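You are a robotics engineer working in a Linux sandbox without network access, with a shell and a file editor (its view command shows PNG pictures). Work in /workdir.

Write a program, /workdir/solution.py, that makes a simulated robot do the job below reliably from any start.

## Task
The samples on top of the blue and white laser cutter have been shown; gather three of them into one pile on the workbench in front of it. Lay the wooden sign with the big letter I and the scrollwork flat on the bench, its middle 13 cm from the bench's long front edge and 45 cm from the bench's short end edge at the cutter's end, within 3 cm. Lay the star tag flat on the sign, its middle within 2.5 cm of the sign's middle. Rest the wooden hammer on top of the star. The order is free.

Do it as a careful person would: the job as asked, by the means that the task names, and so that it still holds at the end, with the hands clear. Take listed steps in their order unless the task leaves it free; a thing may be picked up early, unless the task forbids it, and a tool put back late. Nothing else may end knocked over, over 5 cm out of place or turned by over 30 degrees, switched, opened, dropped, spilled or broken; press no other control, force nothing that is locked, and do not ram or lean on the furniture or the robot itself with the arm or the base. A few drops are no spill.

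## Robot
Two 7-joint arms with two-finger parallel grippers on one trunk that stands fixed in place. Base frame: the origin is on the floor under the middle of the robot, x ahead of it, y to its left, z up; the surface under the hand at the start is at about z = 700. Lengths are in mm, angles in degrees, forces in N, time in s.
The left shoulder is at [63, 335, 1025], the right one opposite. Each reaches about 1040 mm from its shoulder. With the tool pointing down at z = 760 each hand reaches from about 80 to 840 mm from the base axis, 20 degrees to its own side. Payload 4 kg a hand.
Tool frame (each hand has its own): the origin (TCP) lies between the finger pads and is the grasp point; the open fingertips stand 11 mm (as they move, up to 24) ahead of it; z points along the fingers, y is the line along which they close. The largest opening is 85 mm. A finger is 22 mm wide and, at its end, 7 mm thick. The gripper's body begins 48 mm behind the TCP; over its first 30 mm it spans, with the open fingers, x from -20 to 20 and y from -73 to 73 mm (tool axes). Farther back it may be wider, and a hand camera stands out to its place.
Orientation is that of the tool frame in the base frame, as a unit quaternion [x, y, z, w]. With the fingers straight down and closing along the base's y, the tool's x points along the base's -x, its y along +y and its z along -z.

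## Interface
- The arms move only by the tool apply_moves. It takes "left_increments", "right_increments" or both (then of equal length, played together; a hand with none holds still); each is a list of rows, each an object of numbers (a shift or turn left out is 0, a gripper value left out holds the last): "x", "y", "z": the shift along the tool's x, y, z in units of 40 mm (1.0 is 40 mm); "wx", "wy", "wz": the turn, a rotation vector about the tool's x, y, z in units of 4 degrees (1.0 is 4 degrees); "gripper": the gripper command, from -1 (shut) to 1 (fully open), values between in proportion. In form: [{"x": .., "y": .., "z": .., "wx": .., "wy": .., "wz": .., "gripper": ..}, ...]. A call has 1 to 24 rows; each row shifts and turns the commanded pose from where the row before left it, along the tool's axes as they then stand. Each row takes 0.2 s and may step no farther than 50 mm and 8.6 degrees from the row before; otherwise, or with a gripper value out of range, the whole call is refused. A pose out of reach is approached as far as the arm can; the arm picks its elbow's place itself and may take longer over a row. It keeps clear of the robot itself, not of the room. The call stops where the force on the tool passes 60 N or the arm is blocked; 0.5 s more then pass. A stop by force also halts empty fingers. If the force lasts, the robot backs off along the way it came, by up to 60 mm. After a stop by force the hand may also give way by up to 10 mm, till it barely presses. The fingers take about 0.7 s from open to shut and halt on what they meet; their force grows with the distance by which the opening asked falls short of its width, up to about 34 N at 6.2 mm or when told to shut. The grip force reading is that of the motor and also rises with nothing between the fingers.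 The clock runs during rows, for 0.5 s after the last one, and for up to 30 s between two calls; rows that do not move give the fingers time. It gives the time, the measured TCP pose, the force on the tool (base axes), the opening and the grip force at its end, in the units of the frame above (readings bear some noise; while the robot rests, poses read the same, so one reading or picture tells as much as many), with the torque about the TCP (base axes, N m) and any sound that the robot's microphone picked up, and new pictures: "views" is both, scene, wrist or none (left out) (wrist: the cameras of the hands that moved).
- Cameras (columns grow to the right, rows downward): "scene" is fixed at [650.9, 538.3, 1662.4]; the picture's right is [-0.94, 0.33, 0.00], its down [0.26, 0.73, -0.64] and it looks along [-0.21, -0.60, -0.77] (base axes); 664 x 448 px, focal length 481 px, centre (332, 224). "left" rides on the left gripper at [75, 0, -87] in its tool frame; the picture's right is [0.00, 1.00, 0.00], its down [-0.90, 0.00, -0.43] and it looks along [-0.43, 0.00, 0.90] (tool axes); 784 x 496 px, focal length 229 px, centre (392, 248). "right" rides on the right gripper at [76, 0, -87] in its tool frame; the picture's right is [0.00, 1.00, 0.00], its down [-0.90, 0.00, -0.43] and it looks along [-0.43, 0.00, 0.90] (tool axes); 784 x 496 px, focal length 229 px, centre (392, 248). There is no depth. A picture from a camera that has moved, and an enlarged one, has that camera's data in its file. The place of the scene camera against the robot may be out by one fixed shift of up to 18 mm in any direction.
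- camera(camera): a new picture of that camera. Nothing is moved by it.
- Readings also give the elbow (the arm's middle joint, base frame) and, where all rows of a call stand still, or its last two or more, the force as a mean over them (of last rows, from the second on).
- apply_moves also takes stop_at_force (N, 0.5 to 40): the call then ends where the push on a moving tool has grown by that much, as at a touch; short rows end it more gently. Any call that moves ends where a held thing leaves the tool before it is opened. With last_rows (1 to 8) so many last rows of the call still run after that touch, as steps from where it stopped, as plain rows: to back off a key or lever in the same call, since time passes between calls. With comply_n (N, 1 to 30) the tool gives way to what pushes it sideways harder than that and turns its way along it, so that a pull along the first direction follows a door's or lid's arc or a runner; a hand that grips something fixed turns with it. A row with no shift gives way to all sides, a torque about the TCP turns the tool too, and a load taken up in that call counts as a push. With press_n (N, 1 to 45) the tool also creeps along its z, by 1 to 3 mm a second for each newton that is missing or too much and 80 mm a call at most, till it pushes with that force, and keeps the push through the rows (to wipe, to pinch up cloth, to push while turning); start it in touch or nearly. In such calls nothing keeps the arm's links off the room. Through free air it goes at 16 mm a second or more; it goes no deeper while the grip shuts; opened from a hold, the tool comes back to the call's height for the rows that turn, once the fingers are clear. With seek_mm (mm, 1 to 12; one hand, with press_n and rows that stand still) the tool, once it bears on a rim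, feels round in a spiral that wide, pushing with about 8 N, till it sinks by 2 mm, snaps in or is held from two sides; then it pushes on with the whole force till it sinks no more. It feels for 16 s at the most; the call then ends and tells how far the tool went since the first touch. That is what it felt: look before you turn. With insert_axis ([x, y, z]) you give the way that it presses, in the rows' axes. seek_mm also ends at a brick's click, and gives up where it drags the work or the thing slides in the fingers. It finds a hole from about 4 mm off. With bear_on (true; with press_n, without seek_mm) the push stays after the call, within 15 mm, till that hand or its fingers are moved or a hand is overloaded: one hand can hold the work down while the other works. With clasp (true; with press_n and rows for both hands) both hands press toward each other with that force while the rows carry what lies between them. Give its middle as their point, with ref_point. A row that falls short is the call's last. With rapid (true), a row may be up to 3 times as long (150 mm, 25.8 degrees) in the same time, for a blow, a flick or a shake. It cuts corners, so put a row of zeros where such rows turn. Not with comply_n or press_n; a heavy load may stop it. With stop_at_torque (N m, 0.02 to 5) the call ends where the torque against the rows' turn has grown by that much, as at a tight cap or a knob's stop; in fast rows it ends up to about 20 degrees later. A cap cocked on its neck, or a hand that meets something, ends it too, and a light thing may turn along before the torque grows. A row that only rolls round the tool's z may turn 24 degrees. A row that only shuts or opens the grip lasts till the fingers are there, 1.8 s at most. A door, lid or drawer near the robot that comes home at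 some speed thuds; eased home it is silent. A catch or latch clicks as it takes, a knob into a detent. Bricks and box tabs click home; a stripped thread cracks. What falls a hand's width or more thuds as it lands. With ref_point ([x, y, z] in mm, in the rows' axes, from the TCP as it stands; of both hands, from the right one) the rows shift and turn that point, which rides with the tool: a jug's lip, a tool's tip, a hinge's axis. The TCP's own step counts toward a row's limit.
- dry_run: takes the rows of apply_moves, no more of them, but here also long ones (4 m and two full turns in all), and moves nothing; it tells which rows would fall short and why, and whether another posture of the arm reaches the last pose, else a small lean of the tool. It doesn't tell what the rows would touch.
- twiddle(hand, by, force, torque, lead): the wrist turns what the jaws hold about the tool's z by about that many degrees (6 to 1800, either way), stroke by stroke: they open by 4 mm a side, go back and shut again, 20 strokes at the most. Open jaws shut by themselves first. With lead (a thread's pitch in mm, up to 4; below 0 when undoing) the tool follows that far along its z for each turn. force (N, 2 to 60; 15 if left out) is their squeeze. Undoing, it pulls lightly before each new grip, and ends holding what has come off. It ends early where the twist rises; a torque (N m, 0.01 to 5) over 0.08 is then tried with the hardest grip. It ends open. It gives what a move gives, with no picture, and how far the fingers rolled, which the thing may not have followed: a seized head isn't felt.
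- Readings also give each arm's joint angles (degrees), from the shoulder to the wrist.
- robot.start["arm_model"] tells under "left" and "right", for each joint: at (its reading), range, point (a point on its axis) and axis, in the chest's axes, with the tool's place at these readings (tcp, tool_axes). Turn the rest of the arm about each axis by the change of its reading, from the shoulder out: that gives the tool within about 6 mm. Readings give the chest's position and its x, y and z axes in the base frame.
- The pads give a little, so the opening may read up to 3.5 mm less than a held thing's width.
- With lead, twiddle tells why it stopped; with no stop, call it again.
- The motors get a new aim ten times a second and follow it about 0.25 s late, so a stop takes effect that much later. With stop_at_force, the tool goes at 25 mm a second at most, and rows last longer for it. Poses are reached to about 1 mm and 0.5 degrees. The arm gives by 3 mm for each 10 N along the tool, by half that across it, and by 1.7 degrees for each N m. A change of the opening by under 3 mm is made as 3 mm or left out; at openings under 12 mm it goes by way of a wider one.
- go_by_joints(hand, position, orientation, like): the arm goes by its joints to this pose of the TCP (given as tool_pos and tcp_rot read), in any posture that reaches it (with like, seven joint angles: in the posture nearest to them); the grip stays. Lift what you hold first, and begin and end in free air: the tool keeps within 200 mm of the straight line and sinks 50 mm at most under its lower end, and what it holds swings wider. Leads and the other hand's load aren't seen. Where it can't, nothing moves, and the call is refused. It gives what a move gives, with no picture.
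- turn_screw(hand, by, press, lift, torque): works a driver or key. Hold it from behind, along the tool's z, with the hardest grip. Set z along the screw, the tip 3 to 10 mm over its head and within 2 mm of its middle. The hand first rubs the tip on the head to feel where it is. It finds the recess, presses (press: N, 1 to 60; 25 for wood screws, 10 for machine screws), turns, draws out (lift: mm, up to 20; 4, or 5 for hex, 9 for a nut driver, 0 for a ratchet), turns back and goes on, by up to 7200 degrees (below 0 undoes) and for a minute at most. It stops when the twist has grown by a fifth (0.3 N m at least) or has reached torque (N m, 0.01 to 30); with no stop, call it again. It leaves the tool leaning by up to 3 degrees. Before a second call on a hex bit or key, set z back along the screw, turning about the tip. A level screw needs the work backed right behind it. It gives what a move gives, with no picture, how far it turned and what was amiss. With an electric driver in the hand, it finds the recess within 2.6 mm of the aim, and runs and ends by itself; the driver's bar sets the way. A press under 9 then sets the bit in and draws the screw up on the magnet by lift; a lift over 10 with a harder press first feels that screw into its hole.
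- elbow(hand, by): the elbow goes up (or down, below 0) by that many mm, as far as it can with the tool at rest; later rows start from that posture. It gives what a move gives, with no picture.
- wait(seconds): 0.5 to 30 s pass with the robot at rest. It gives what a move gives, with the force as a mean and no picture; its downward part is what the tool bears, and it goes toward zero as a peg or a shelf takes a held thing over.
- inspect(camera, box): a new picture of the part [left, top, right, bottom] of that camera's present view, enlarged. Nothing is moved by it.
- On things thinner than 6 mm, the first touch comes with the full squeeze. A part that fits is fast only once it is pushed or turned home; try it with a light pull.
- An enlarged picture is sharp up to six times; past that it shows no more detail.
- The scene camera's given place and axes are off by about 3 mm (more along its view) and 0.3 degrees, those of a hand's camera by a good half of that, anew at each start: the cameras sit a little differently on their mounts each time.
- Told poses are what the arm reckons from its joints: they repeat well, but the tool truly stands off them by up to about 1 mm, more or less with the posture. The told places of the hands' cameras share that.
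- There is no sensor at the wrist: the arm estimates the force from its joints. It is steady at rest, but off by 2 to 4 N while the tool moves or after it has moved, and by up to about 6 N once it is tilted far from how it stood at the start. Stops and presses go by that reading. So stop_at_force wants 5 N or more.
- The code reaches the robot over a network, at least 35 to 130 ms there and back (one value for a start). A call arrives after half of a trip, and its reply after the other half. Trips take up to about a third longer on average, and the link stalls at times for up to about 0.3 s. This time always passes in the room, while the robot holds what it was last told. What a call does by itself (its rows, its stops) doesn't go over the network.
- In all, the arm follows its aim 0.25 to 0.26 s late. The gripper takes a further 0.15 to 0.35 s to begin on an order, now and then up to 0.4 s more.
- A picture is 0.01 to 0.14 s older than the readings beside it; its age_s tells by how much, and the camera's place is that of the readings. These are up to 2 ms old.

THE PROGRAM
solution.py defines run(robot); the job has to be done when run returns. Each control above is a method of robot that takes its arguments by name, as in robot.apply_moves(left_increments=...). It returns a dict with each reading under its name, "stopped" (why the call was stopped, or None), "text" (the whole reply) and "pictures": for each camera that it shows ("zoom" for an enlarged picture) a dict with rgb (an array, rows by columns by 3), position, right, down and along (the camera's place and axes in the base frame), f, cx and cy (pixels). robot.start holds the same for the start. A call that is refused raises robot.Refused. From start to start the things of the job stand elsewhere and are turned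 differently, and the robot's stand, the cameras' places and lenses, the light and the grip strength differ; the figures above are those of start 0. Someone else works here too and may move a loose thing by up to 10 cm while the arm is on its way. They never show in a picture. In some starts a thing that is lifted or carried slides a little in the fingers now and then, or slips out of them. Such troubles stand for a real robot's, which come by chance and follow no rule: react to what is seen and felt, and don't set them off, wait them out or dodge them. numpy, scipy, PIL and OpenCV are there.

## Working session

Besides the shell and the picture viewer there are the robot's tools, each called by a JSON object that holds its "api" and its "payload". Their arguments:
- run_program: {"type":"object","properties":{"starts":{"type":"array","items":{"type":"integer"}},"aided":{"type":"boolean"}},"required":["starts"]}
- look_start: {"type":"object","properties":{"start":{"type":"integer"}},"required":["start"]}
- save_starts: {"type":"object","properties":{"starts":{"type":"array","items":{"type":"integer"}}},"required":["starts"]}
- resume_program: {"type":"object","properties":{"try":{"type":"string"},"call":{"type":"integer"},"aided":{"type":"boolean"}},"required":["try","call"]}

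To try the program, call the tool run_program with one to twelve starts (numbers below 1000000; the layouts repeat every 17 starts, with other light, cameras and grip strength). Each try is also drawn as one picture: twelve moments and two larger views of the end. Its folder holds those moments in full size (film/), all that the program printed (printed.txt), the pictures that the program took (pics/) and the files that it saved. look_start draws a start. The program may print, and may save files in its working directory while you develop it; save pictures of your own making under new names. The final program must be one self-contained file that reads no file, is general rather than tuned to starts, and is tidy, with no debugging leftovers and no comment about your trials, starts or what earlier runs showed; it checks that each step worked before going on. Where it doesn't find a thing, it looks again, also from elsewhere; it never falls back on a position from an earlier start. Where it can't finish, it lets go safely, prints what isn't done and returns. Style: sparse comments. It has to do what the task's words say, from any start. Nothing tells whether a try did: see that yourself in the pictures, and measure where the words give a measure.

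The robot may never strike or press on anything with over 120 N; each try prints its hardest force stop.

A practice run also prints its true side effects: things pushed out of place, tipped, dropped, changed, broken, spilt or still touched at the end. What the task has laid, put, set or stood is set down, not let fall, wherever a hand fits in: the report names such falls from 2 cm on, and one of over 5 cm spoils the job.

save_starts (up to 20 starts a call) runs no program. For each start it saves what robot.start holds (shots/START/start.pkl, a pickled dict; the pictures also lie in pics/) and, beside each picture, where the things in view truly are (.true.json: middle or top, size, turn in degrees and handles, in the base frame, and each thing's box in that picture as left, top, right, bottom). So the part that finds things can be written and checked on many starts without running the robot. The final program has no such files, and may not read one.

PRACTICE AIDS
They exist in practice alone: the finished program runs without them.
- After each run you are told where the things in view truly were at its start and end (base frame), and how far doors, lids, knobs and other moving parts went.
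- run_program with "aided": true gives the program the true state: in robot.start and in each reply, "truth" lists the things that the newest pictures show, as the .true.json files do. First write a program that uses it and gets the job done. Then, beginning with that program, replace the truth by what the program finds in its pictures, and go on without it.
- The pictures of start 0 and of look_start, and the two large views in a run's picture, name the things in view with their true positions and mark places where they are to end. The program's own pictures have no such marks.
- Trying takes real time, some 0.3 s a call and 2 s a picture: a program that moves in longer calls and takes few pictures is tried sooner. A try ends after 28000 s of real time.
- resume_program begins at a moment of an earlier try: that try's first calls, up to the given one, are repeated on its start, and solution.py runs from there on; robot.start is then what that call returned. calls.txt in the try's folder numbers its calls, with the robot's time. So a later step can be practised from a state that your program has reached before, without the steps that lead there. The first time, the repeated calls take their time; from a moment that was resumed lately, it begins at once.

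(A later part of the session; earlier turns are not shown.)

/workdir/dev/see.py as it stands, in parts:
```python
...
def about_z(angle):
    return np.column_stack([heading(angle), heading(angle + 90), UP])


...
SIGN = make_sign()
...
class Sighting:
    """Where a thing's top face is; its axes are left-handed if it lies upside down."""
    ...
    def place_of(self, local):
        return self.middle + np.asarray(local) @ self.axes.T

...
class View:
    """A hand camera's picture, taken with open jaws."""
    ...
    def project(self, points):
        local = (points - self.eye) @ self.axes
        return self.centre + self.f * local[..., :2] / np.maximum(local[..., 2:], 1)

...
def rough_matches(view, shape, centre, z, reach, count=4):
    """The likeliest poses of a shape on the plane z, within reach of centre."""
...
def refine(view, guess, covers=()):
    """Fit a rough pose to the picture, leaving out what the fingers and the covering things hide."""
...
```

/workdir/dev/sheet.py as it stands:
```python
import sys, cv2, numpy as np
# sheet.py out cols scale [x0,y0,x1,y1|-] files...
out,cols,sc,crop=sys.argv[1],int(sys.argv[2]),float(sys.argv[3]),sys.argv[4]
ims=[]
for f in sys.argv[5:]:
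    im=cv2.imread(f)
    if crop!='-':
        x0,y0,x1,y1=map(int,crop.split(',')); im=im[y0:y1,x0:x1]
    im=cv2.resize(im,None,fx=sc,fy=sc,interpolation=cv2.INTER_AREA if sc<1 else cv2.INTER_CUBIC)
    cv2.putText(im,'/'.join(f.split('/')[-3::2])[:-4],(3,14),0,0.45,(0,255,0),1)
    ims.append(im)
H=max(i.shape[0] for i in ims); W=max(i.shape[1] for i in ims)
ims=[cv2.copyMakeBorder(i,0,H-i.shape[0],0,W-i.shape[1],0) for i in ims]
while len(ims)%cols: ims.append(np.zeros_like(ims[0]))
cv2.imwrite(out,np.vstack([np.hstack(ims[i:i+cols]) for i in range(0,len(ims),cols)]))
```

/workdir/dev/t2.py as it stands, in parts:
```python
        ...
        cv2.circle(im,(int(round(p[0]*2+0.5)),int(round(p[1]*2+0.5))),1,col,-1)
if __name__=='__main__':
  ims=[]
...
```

```bash
cd /workdir && cat > dev/ev.sh <<'EOF'
for d in "$@"; do echo $d; grep -v -e ' search .*None' -e ' look ' -e options -e swing_to -e ' carry True' -e 'recognise s' -e 'recognise h' -e 'pick True' -e 'put_down True' $d/events.txt | cut -c1-140; done
EOF
sh dev/ev.sh runs/016_start17 runs/016_start21 runs/016_start29; grep recognise runs/016_start21/events.txt | tail -3 | cut -c1-140; grep recognise runs/016_start32/events.txt | tail -3 | cut -c1-140; ls runs/016_start17/pics/*.png
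```

```text
runs/016_start17
  8  22.6 measure_room top 953.0 goal [363.3  94.  703. ] front 349 bare 231 mounts [array([0.1, 1.4, 1.4]), array([-0.4, -0.2,  1.6])]
  8  22.6 search hammer: hammer [693.2 226.1 969. ] yaw 28.7 f1 q 0.79/1.00 T [700.0, 221.0, 959.0] 29.0 0
  8  22.6 search hammer: hammer [694.1 222.3 969.1] yaw 28.8 f1 q 0.84/1.00 T [700.0, 221.0, 959.0] 29.0 0
  8  22.6 search star: star [ 643.4 -216.6  956. ] yaw -5.2 f1 q 0.70/1.00 T [651.0, -224.0, 951.0] -90.0 0
  8  22.6 search sign: sign [716.7  50.3 955.3] yaw 0.2 f1 q 0.81/1.00 T [719.0, 49.0, 951.0] -90.0 0
  8  22.6 search sign: sign [716.8  47.8 955.1] yaw 0.0 f1 q 0.69/1.00 T [719.0, 49.0, 951.0] -90.0 0
  9  22.6 plan sign left turn 0 lean 25 roll 0 pickyaw 0 placeyaw 36 target [363.3  94.  706. ] away [-0.1  1. ]
 22  49.1 FORCED DROP sign -39
 58 111.2   dry: right hand would fall short: row 3, 4 (row 3: joint 4 at its end (1 is at the shoulder); short by 74.0 mm and 3.0 degrees; 
 59 111.2   dry: right hand would fall short: row 3 (row 3: joint 4 at its end (1 is at the shoulder); short by 57.0 mm and 4.0 degrees; ano
 60 111.2   dry: right hand would fall short: row 2 (row 2: joint 4 at its end (1 is at the shoulder); short by 48.0 mm and 4.0 degrees; ano
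 61 111.2   dry: right hand would fall short: row 2 (row 2: joint 4 at its end (1 is at the shoulder); short by 39.0 mm and 4.0 degrees; ano
 62 111.2   dry: right hand would fall short: row 3, 4 (row 3: joint 4 at its end (1 is at the shoulder); short by 89.0 mm and 2.0 degrees; 
 63 111.2   dry: right hand would fall short: row 3 (row 3: joint 4 at its end (1 is at the shoulder); short by 53.0 mm and 2.0 degrees; ano
 64 111.2   dry: right hand would fall short: row 2 (row 2: joint 4 at its end (1 is at the shoulder); short by 26.0 mm and 2.0 degrees; ano
runs/016_start21
  8  21.0 measure_room top 951.0 goal [361.2  95.6 701. ] front 347 bare 232 mounts [array([ 1.1, -1.3,  1.5]), array([-2.9,  2.6,  0.5])]
  8  21.0 search hammer: hammer [653.7 260.  966.9] yaw 38.0 f1 q 0.68/1.00 T [657.0, 253.0, 959.0] 39.0 0
  8  21.0 search hammer: hammer [655.8 259.7 967.2] yaw 38.2 f1 q 0.80/1.00 T [657.0, 253.0, 959.0] 39.0 0
  8  21.0 search star: star [ 647.1 -216.9  954.2] yaw -4.9 f1 q 0.71/1.00 T [651.0, -224.0, 951.0] -90.0 0
  8  21.0 search sign: sign [720.3  51.3 953.9] yaw 0.1 f1 q 0.84/1.00 T [719.0, 49.0, 951.0] -90.0 0
  8  21.0 search sign: sign [720.7  49.7 954.2] yaw 0.1 f1 q 0.77/1.00 T [719.0, 49.0, 951.0] -90.0 0
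  9  21.0 plan sign left turn 0 lean 25 roll 0 pickyaw 0 placeyaw 36 target [361.2  95.6 704. ] away [-0.1  1. ]
 22  45.9 FORCED DROP sign -21
 28  53.3 search sign: sign [346.2 102.2 704. ] yaw 92.4 f1 q 0.86/0.81 T [345.0, 101.0, 701.0] 2.0 0
 29  53.3 plan sign left turn 0 lean 15 roll 0 pickyaw 92 placeyaw -24 target [ 360.9 -134.4  704. ] away [-0.9  0.5]
 52  89.3 plan sign left turn 0 lean 15 roll 0 pickyaw -22 placeyaw 24 target [361.2  95.6 704. ] away [0.9 0.5]
 77 129.7 plan star right turn 0 lean 30 roll 0 pickyaw -5 placeyaw 84 target [360.9  92.6 707. ] away [-0.8 -0.6]
 90 149.2 FORCED DROP star -39
 96 155.5 search star: star [284.2  28.6 703.6] yaw 31.5 f1 q 0.83/0.96 T [282.0, 36.0, 704.0] -172.0 178
 97 155.5 plan star right turn 144 lean 30 roll 0 pickyaw 175 placeyaw 84 target [360.9  92.6 707. ] away [-0.8 -0.6]
122 196.8 plan hammer left turn 0 lean 0 roll 0 pickyaw 38 placeyaw -23 target [346.   98.5 723. ] away [-0.   0.1]
135 218.1 FORCED DROP hammer -10
141 225.1 search hammer: hammer [439.9 253.  717.5] yaw 156.9 f-1 q 0.89/0.77 T [436.0, 246.0, 708.0] 156.0 179
142 225.1 plan hammer left turn 180 lean 0 roll 0 pickyaw -23 placeyaw -59 target [367.4  79.7 723. ] away [ 0.8 -0.5]
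runs/016_start29
  8  21.7 measure_room top 949.0 goal [312.   96.6 699. ] front 342 bare 233 mounts [array([-0.5,  1.1,  1.1]), array([ 0. ,  0.5, -0.7])]
  8  21.7 search hammer: hammer [756.  290.8 965. ] yaw -13.3 f-1 q 0.79/0.72 T [752.0, 285.0, 959.0] -13.0 0
  8  21.7 search star: star [ 593.7 -221.9  951.8] yaw 66.3 f1 q 0.74/1.00 T [601.0, -224.0, 951.0] -90.0 0
  8  21.7 search sign: sign [654.8  86.6 952.6] yaw 0.1 f1 q 0.77/1.00 T [656.0, 87.0, 951.0] -90.0 0
  8  21.7 search sign: sign [654.6  86.5 952.6] yaw 0.1 f1 q 0.78/1.00 T [656.0, 87.0, 951.0] -90.0 0
  9  21.7 plan sign left turn 0 lean 15 roll 0 pickyaw 0 placeyaw 60 target [312.   96.6 702. ] away [-0.1  0.2]
 12  32.4 recognise None sign
 15  35.6 search sign: sign [648.7 172.6 952.8] yaw -0.9 f1 q 0.76/1.00 T [649.0, 173.0, 951.0] -91.0 0
 16  35.6 plan sign left turn 0 lean 15 roll 0 pickyaw -1 placeyaw 60 target [312.   96.6 702. ] away [-0.4 -0.2]
 29  56.8 FORCED DROP sign -29
 35  64.5 search sign: sign [273.6  75.2 702.5] yaw 160.8 f-1 q 0.55/0.97 T [274.0, 76.0, 701.0] -109.0 180
 36  64.5 plan sign left turn 180 lean -15 roll 0 pickyaw -19 placeyaw -24 target [ 312.1 -133.4  702. ] away [-0.7  0.7]
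 59  99.5 plan sign left turn 180 lean -15 roll 0 pickyaw -26 placeyaw -24 target [312.   96.6 702. ] away [ 0.5 -0.9]
 82 134.7 plan star left turn 216 lean 30 roll 0 pickyaw -78 placeyaw -120 target [312.6  95.3 705. ] away [-0.8 -0.6]
 95 154.9 FORCED DROP star 39
107 169.7 search star: star [ 552.  -179.7  951.8] yaw 63.3 f1 q 0.85/1.00 T [559.0, -182.0, 951.0] -93.0 0
108 169.7 plan star left turn 216 lean 25 roll 0 pickyaw -81 placeyaw -132 target [312.6  95.3 705. ] away [ 0.8 -0.6]
131 201.1 plan hammer left turn 0 lean 20 roll 0 pickyaw -13 placeyaw 47 target [301.6  84.1 721. ] away [-0. -0.]
144 226.0 FORCED DROP hammer -40
159 246.7 search hammer: hammer [425.4 282.5 715.5] yaw 46.0 f1 q 0.75/1.00 T [429.0, 277.0, 710.0] 47.0 1
160 246.7 plan hammer left turn 180 lean 0 roll 0 pickyaw -134 placeyaw -133 target [301.6  84.1 721. ] away [0.8 0.6]
164 257.5 recognise hammer [368.   80.1 722.7] yaw 120.9 f-1 q 0.66/1.00 T [361.0, 76.0, 713.0] 120.0 179 d [ 0.6  0.4 -0.3]
164 257.5 recognise star [361.6  95.  705.5] yaw -59.1 f1 q 0.86/1.00 T [367.0, 98.0, 704.0] 97.0 180 d [ 1.8  2.4 -0.7]
164 257.5 recognise sign [361.   91.3 703.3] yaw 26.3 f1 q 0.74/1.00 T [360.0, 91.0, 701.0] -64.0 0 d [1.9 2.4 0.1]
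153 242.7 recognise hammer [422.5 138.9 726.9] yaw -179.2 f1 q 0.72/1.00 T [421.0, 146.0, 715.0] -179.0 0 d [-1.5  0.6 -0.1]
153 242.7 recognise star [410.9 140.9 709.3] yaw 0.7 f1 q 0.83/1.00 T [417.0, 142.0, 704.0] 85.0 180 d [ 1.8  2.7 -0.5]
153 242.7 recognise sign [400.4 135.8 704.3] yaw 2.7 f1 q 0.79/1.00 T [399.0, 135.0, 701.0] -87.0 0 d [1.6 2.6 0.2]
runs/016_start17/pics/000_left.png
runs/016_start17/pics/000_right.png
runs/016_start17/pics/000_scene.png
runs/016_start17/pics/007_left.png
runs/016_start17/pics/011_left.png
runs/016_start17/pics/016_left.png
runs/016_start17/pics/036_left.png
runs/016_start17/pics/040_left.png
runs/016_start17/pics/044_left.png
runs/016_start17/pics/048_left.png
runs/016_start17/pics/052_left.png
runs/016_start17/pics/056_left.png
runs/016_start17/pics/060_left.png
runs/016_start17/pics/064_left.png
runs/016_start17/pics/067_left.png
runs/016_start17/pics/071_left.png
runs/016_start17/pics/086_right.png
runs/016_start17/pics/090_right.png
runs/016_start17/pics/093_right.png
runs/016_start17/pics/097_right.png
```

```bash
cd /workdir && for s in 23 27 32; do sh dev/ev.sh runs/016_start$s | awk 'NR==1 || $1>9' ; done; grep -e put_down -e ' pick ' runs/016_start21/events.txt runs/016_start29/events.txt | cut -c10-150
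```

```text
runs/016_start23
 22  49.8 FORCED DROP sign -1
 34  67.4 search sign: sign [623.3 111.4 953. ] yaw 20.6 f1 q 0.63/0.97 T [624.0, 113.0, 951.0] -70.0 0
 35  67.4 plan sign left turn 0 lean 15 roll 0 pickyaw 21 placeyaw 60 target [360.8 145.5 703. ] away [ 0.9 -0.3]
 58 103.2 plan star left turn 288 lean 30 roll 0 pickyaw -77 placeyaw -120 target [362.3 142.8 706. ] away [-0.8 -0.5]
 72 127.4 FORCED DROP star 28
 84 142.7 search star: star [ 621.5 -154.4  952.9] yaw 65.5 f1 q 0.67/1.00 T [630.0, -157.0, 951.0] -90.0 0
 85 142.7 plan star left turn 216 lean 30 roll 0 pickyaw -79 placeyaw -120 target [362.3 142.8 706. ] away [ 1.  -0.1]
109 177.1 plan hammer left turn 0 lean 20 roll 0 pickyaw -47 placeyaw 59 target [353.9 130.7 722. ] away [-0. -0.]
122 200.9 FORCED DROP hammer -26
134 216.7 search hammer: hammer [574.1 220.3 965.8] yaw 4.2 f1 q 0.77/0.86 T [576.0, 216.0, 959.0] 5.0 0
135 216.7 plan hammer left turn 0 lean 0 roll 0 pickyaw 4 placeyaw -13 target [346.9 146.8 722. ] away [0.9 0.5]
runs/016_start27
 22  47.0 FORCED DROP sign 1
 34  64.1 search sign: sign [620.5 115.2 952.6] yaw 22.5 f1 q 0.63/0.97 T [622.0, 116.0, 951.0] -68.0 0
 35  64.1 plan sign left turn 0 lean 15 roll 0 pickyaw 22 placeyaw 60 target [361.  147.3 702. ] away [ 1.  -0.1]
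 58  98.6 plan star left turn 216 lean 30 roll 0 pickyaw -78 placeyaw -120 target [361.9 144.6 705. ] away [-0.8 -0.6]
 72 122.6 FORCED DROP star 6
 87 142.2 search star: star [ 604.5 -132.2  951.8] yaw 62.6 f1 q 0.88/0.95 T [613.0, -135.0, 951.0] -94.0 0
 88 142.2 plan star left turn 288 lean 30 roll 0 pickyaw -9 placeyaw -120 target [361.9 144.6 705. ] away [ 1.  -0.1]
112 175.1 plan hammer left turn 0 lean 30 roll 0 pickyaw 20 placeyaw 59 target [353.3 131.4 721. ] away [-0. -0.]
116 185.5 recognise None hammer
119 188.3 search hammer: hammer [744.1 302.3 965.2] yaw 19.5 f1 q 0.72/1.00 T [747.0, 296.0, 959.0] 20.0 0
120 188.3 plan hammer left turn 0 lean 20 roll 0 pickyaw 19 placeyaw 59 target [353.3 131.4 721. ] away [-0. -0.]
133 209.1 FORCED DROP hammer -50
145 223.7 search hammer: hammer [404.9   1.5 715.2] yaw -132.0 f1 q 0.80/1.00 T [402.0, 7.0, 709.0] -131.0 0
146 223.7 plan hammer left turn 0 lean 0 roll 0 pickyaw -132 placeyaw -85 target [359.7 159.2 721. ] away [0.7 0.7]
runs/016_start32
 22  47.2 FORCED DROP sign -32
 34  62.8 search sign: sign [648.6 129.9 956.8] yaw 15.5 f1 q 0.62/0.88 T [646.0, 130.0, 951.0] -75.0 0
 35  62.8 plan sign left turn 0 lean 15 roll 0 pickyaw 15 placeyaw 0 target [412.  143.2 708. ] away [1.  0.3]
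 60 105.4 plan star right turn 288 lean 30 roll 0 pickyaw -6 placeyaw 60 target [409.1 139.4 711. ] away [-0.9 -0.5]
 73 125.5 FORCED DROP star -35
 79 132.1 search star: star [332.3 124.6 707.6] yaw 25.9 f1 q 0.92/0.93 T [336.0, 131.0, 704.0] 110.0 180
 80 132.1 plan star right turn 72 lean 30 roll 0 pickyaw 98 placeyaw 72 target [409.1 139.4 711. ] away [-0.9 -0.3]
105 170.1 plan hammer left turn 180 lean 30 roll 0 pickyaw -18 placeyaw 73 target [413.5 152.5 727. ] away [-0. -0.]
118 192.6 FORCED DROP hammer 7
130 208.4 search hammer: hammer [691.1 236.5 970.9] yaw -153.4 f1 q 0.81/0.86 T [686.0, 245.0, 959.0] -153.0 0
131 208.4 plan hammer left turn 180 lean 0 roll 0 pickyaw 27 placeyaw 1 target [424.  138.4 727. ] away [ 1.  -0.2]
start21/events.txt: 19  40.8 pick True p [767.6  50.  975.9] w 27.5 g 22.5 F [-0.5 -0.3  4.5] off [-0.1 -0.7  0.1]
start21/events.txt: 39  69.9 pick True p [343.  152.1 725.7] w 27.5 g 22.4 F [0.5 0.7 6.5] off [ 0.9 -0.7  0.5]
start21/events.txt: 45  81.9 put_down True p [ 407.2 -153.7  726.4] w 27.5 g 22.8 F [-0.3  1.6  0. ] off [-0.4  0.7  0.5]
start21/events.txt: 62 104.5 pick True p [ 407.3 -153.8  725.6] w 27.2 g 22.4 F [-2.2  0.4  4.1] off [ 0.5 -0.7  0.6]
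start21/events.txt: 68 115.0 put_down True p [407.6 116.8 727. ] w 26.9 g 21.6 F [-0.8 -0.3 -0.4] off [ 0.4 -0.1  1.1]
start21/events.txt: 87 143.4 pick True p [ 626.6 -220.   965.7] w 81.6 g 22.7 F [-2.2 -0.6  4.6] off [ 0.4 -0.1  0. ]
start21/events.txt:107 171.9 pick True p [303.5  30.3 718.3] w 82.3 g 28.2 F [1.  0.6 4.9] off [0.6 1.5 3. ]
start21/events.txt:113 183.5 put_down True p [359.2  76.5 719.7] w 82.3 g 28.0 F [-0.3  0.2 -0.1] off [0.1 0.8 0.6]
start21/events.txt:132 213.7 pick True p [673.2 275.3 975.7] w 23.1 g 29.0 F [-1.5 -1.  -0.9] off [-0.1  0.1  3.1]
start21/events.txt:152 239.8 pick True p [417.  263.2 725.5] w 23.1 g 29.1 F [-0.5  0.5 -0.7] off [ 0.6 -0.   2.6]
start21/events.txt:158 250.2 put_down True p [354.8 101.6 731.9] w 23.1 g 29.4 F [-1.9 -0.3 -0.5] off [ 0.1  0.4 -3.4]
start29/events.txt: 26  51.8 pick True p [700.4 173.2 976.2] w 28.0 g 18.4 F [-0.3 -1.3  4.2] off [0.7 0.3 1. ]
start29/events.txt: 46  80.8 pick True p [226.8  91.5 725.8] w 27.7 g 18.5 F [ 2.2 -1.   6.9] off [ 1.1 -1.5  0.6]
start29/events.txt: 52  91.0 put_down True p [ 266.1 -112.2  727.1] w 27.7 g 17.9 F [ 0.6 -0.3  0.2] off [ 0.  -0.2  3.2]
start29/events.txt: 69 115.8 pick True p [ 266.3 -115.4  725.9] w 27.7 g 17.9 F [ 1.3 -1.2  5.5] off [ 0.5 -1.5  0.8]
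start29/events.txt: 75 125.6 put_down True p [266.2 118.3 726.9] w 27.7 g 18.3 F [ 2.3 -0.6 -0.2] off [0.3 0.3 3. ]
start29/events.txt: 92 150.7 pick True p [ 591.4 -204.7  966.7] w 81.5 g 18.6 F [-0.9  0.1  3. ] off [ 0.7 -0.   2.8]
start29/events.txt:118 182.5 pick True p [ 550.8 -163.8  965.9] w 82.0 g 18.4 F [ 1.  -0.4  3.9] off [ 1.1 -0.1  2.5]
start29/events.txt:124 194.9 put_down True p [323.4 107.1 720.1] w 82.0 g 19.0 F [ 0.9 -1.  -0.9] off [ 0.2 -0.   3.4]
start29/events.txt:141 219.8 pick True p [770.5 287.8 978.6] w 23.2 g 24.2 F [-0.7  0.5 -1.9] off [-0.2 -0.   5.5]
start29/events.txt:172 272.1 pick True p [443.4 302.6 726.4] w 23.2 g 23.8 F [ 1.2 -1.1 -0.8] off [-0.3 -0.2  4.9]
start29/events.txt:179 283.1 put_down True p [318.4 102.3 732.6] w 23.2 g 23.5 F [ 1.5 -0.7 -1. ] off [-0.1 -0.2 -0.7]
```

```bash
cd /workdir && grep ' look ' runs/016_start17/events.txt; P=runs/016_start17/pics; python3 dev/sheet.py view/a.png 3 0.6 - $P/036_left.png $P/040_left.png $P/044_left.png $P/048_left.png $P/052_left.png $P/056_left.png
```

```text
  5  19.5 look [744. 227. 950.] left yaw 0 lean 20
  8  22.6 look [743. -33. 950.] left yaw -15 lean 20
 28  56.6 look [507. 115. 703.] left yaw 30 lean 10
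 31  59.8 look [408.  94. 703.] left yaw 30 lean 9
 34  65.1 look [732.  93. 953.] left yaw -15 lean 10
 37  71.6 look [408. 344. 703.] left yaw -75 lean 10
 40  77.3 look [ 407. -156.  703.] left yaw -75 lean 10
 43  83.8 look [732. 343. 953.] left yaw -30 lean 10
 46  89.9 look [ 731. -157.  953.] left yaw -30 lean 30
 49  95.9 look [507. 115. 703.] left yaw -45 lean 10
 52  99.9 look [408.  94. 703.] left yaw -90 lean 10
 55 104.5 look [732.  93. 953.] left yaw -75 lean 40
 68 120.2 look [408. 344. 703.] right yaw 90 lean 20
 71 125.7 look [ 407. -156.  703.] right yaw 90 lean 10
 74 131.8 look [732. 343. 953.] right yaw 60 lean 40
 77 137.6 look [ 731. -157.  953.] right yaw 45 lean 20
```

View /workdir/view/a.png

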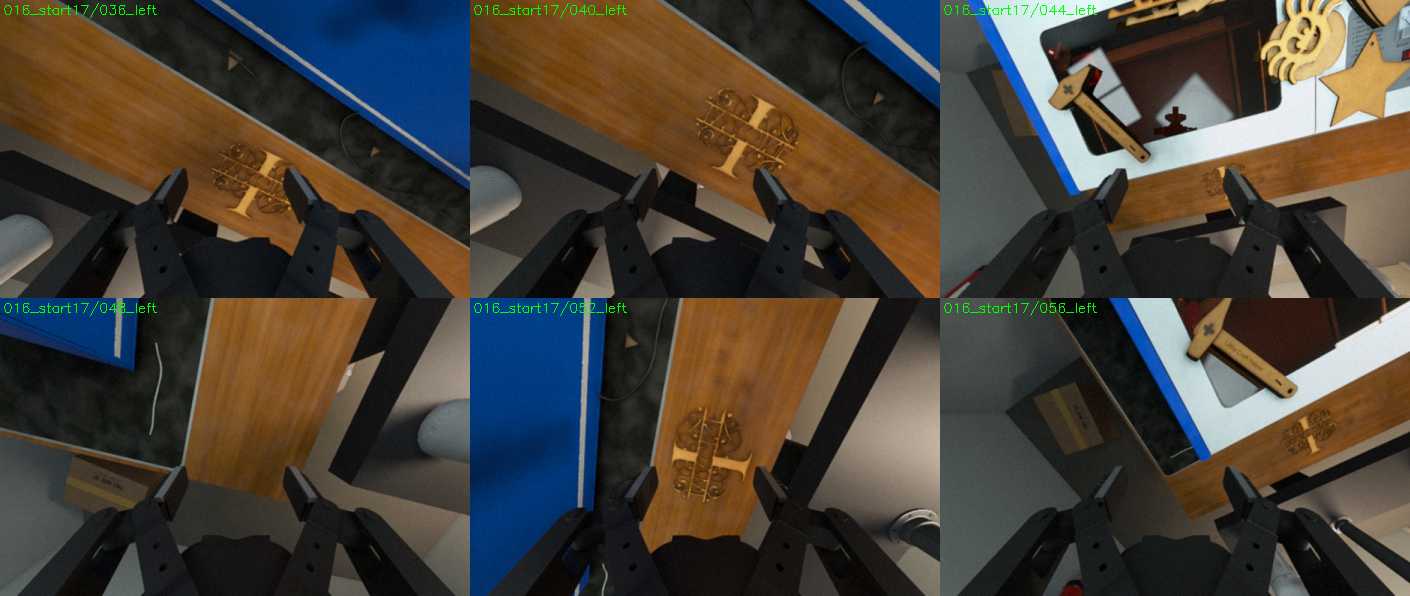

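```bash
cd /workdir && cat > dev/t4.py <<'EOF'
import sys,json,numpy as np,cv2
sys.path.insert(0,'dev')
from see import *
def load(p,me=(0,0,0)):
    d=json.load(open(p.replace('.png','.json'))); d['rgb']=cv2.imread(p)[...,::-1]
    return View(d,np.array(me,float))
def overlay(v,s,box=None,k=3):
    im=cv2.resize(np.clip(v.rgb[...,::-1],0,255).astype(np.uint8),None,fx=k,fy=k,interpolation=cv2.INTER_CUBIC)
    raw=im.copy()
    px=(v.project(s.place_of(s.shape.rim))+.5)*k
    for p in px: cv2.circle(im,tuple(np.round(p).astype(int)),1,(0,255,0),-1)
    lo=np.maximum(px.min(0).astype(int)-30,0); hi=px.max(0).astype(int)+30
    return np.hstack([raw[lo[1]:hi[1],lo[0]:hi[0]],im[lo[1]:hi[1],lo[0]:hi[0]]])
if __name__=='__main__':
    for n in ('040','052','036'):
        v=load(f'runs/016_start17/pics/{n}_left.png',(0.1,1.4,1.4))
        for g in rough_matches(v,SIGN,np.array([400,v.eye[1],0]),706,(200,350)):
            s=refine(v,g); print(n,g.middle.round(),round(g.yaw),round(np.linalg.det(g.axes)),round(g.quality,2),'->',s.middle.round(1),round(s.quality,2),round(s.shown,2),s.colour)
        s=refine(v,Sighting(SIGN,np.array([358,-21,703.]),about_z(3)));print('true',s.quality,s.middle)
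        if n=='040': cv2.imwrite('view/a.png',overlay(v,s,k=4))
EOF
python3 dev/t4.py
```

```text
040 [357. -21. 706.] -177 -1 0.19 -> [356.  -20.7 705.5] 0.36 0.92 [203.6875  152.54297  76.75   ]
040 [383. -19. 706.] 3 1 0.15 -> [381.6 -19.1 705.7] 0.31 0.92 [203.25    151.51172  75.75781]
040 [357. -19. 706.] -177 1 0.12 -> [356.  -18.8 705.8] 0.24 0.95 [203.60254 152.1875   76.17578]
040 [383. -33. 706.] 3 -1 0.09 -> [382.8 -32.2 705.9] 0.19 0.93 [121.984375  77.20508   32.65625 ]
true 0.11262464126284027 [356.31056458 -21.82802672 702.9582339 ]
052 [357. -21. 706.] -177 -1 0.2 -> [356.8 -20.8 705.6] 0.36 0.99 [197.04688  141.125     66.078125]
052 [383. -21. 706.] 3 1 0.17 -> [382.4 -19.3 705.7] 0.29 0.99 [193.875   137.38672  64.44922]
052 [357. -21. 706.] -177 1 0.12 -> [356.7 -19.2 705.9] 0.24 0.99 [195.78418 139.64258  65.05664]
052 [383. -19. 706.] 3 -1 0.1 -> [382.3 -17.9 705.9] 0.21 0.99 [193.74219 137.78027  64.53418]
true 0.09724288864191047 [356.46274271 -19.94231443 702.98000113]
036 [359. -20. 706.] -177 -1 0.16 -> [357.7 -20.6 705.7] 0.31 0.72 [206.01562 153.32764  76.29297]
036 [383. -20. 706.] 3 1 0.12 -> [383.4 -19.2 705.9] 0.26 0.73 [202.56348 150.68555  74.33301]
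036 [357. -18. 706.] -177 1 0.08 -> [357.6 -18.7 705.8] 0.22 0.77 [205.7539  153.53906  76.4375 ]
036 [463. -28. 706.] 0 -1 0.07 -> [461.7 -27.8 706. ] 0.04 0.83 [33.864258 35.020508 27.824219]
true 0.09170832543007752 [356.65040516 -21.80805542 702.97429224]
```

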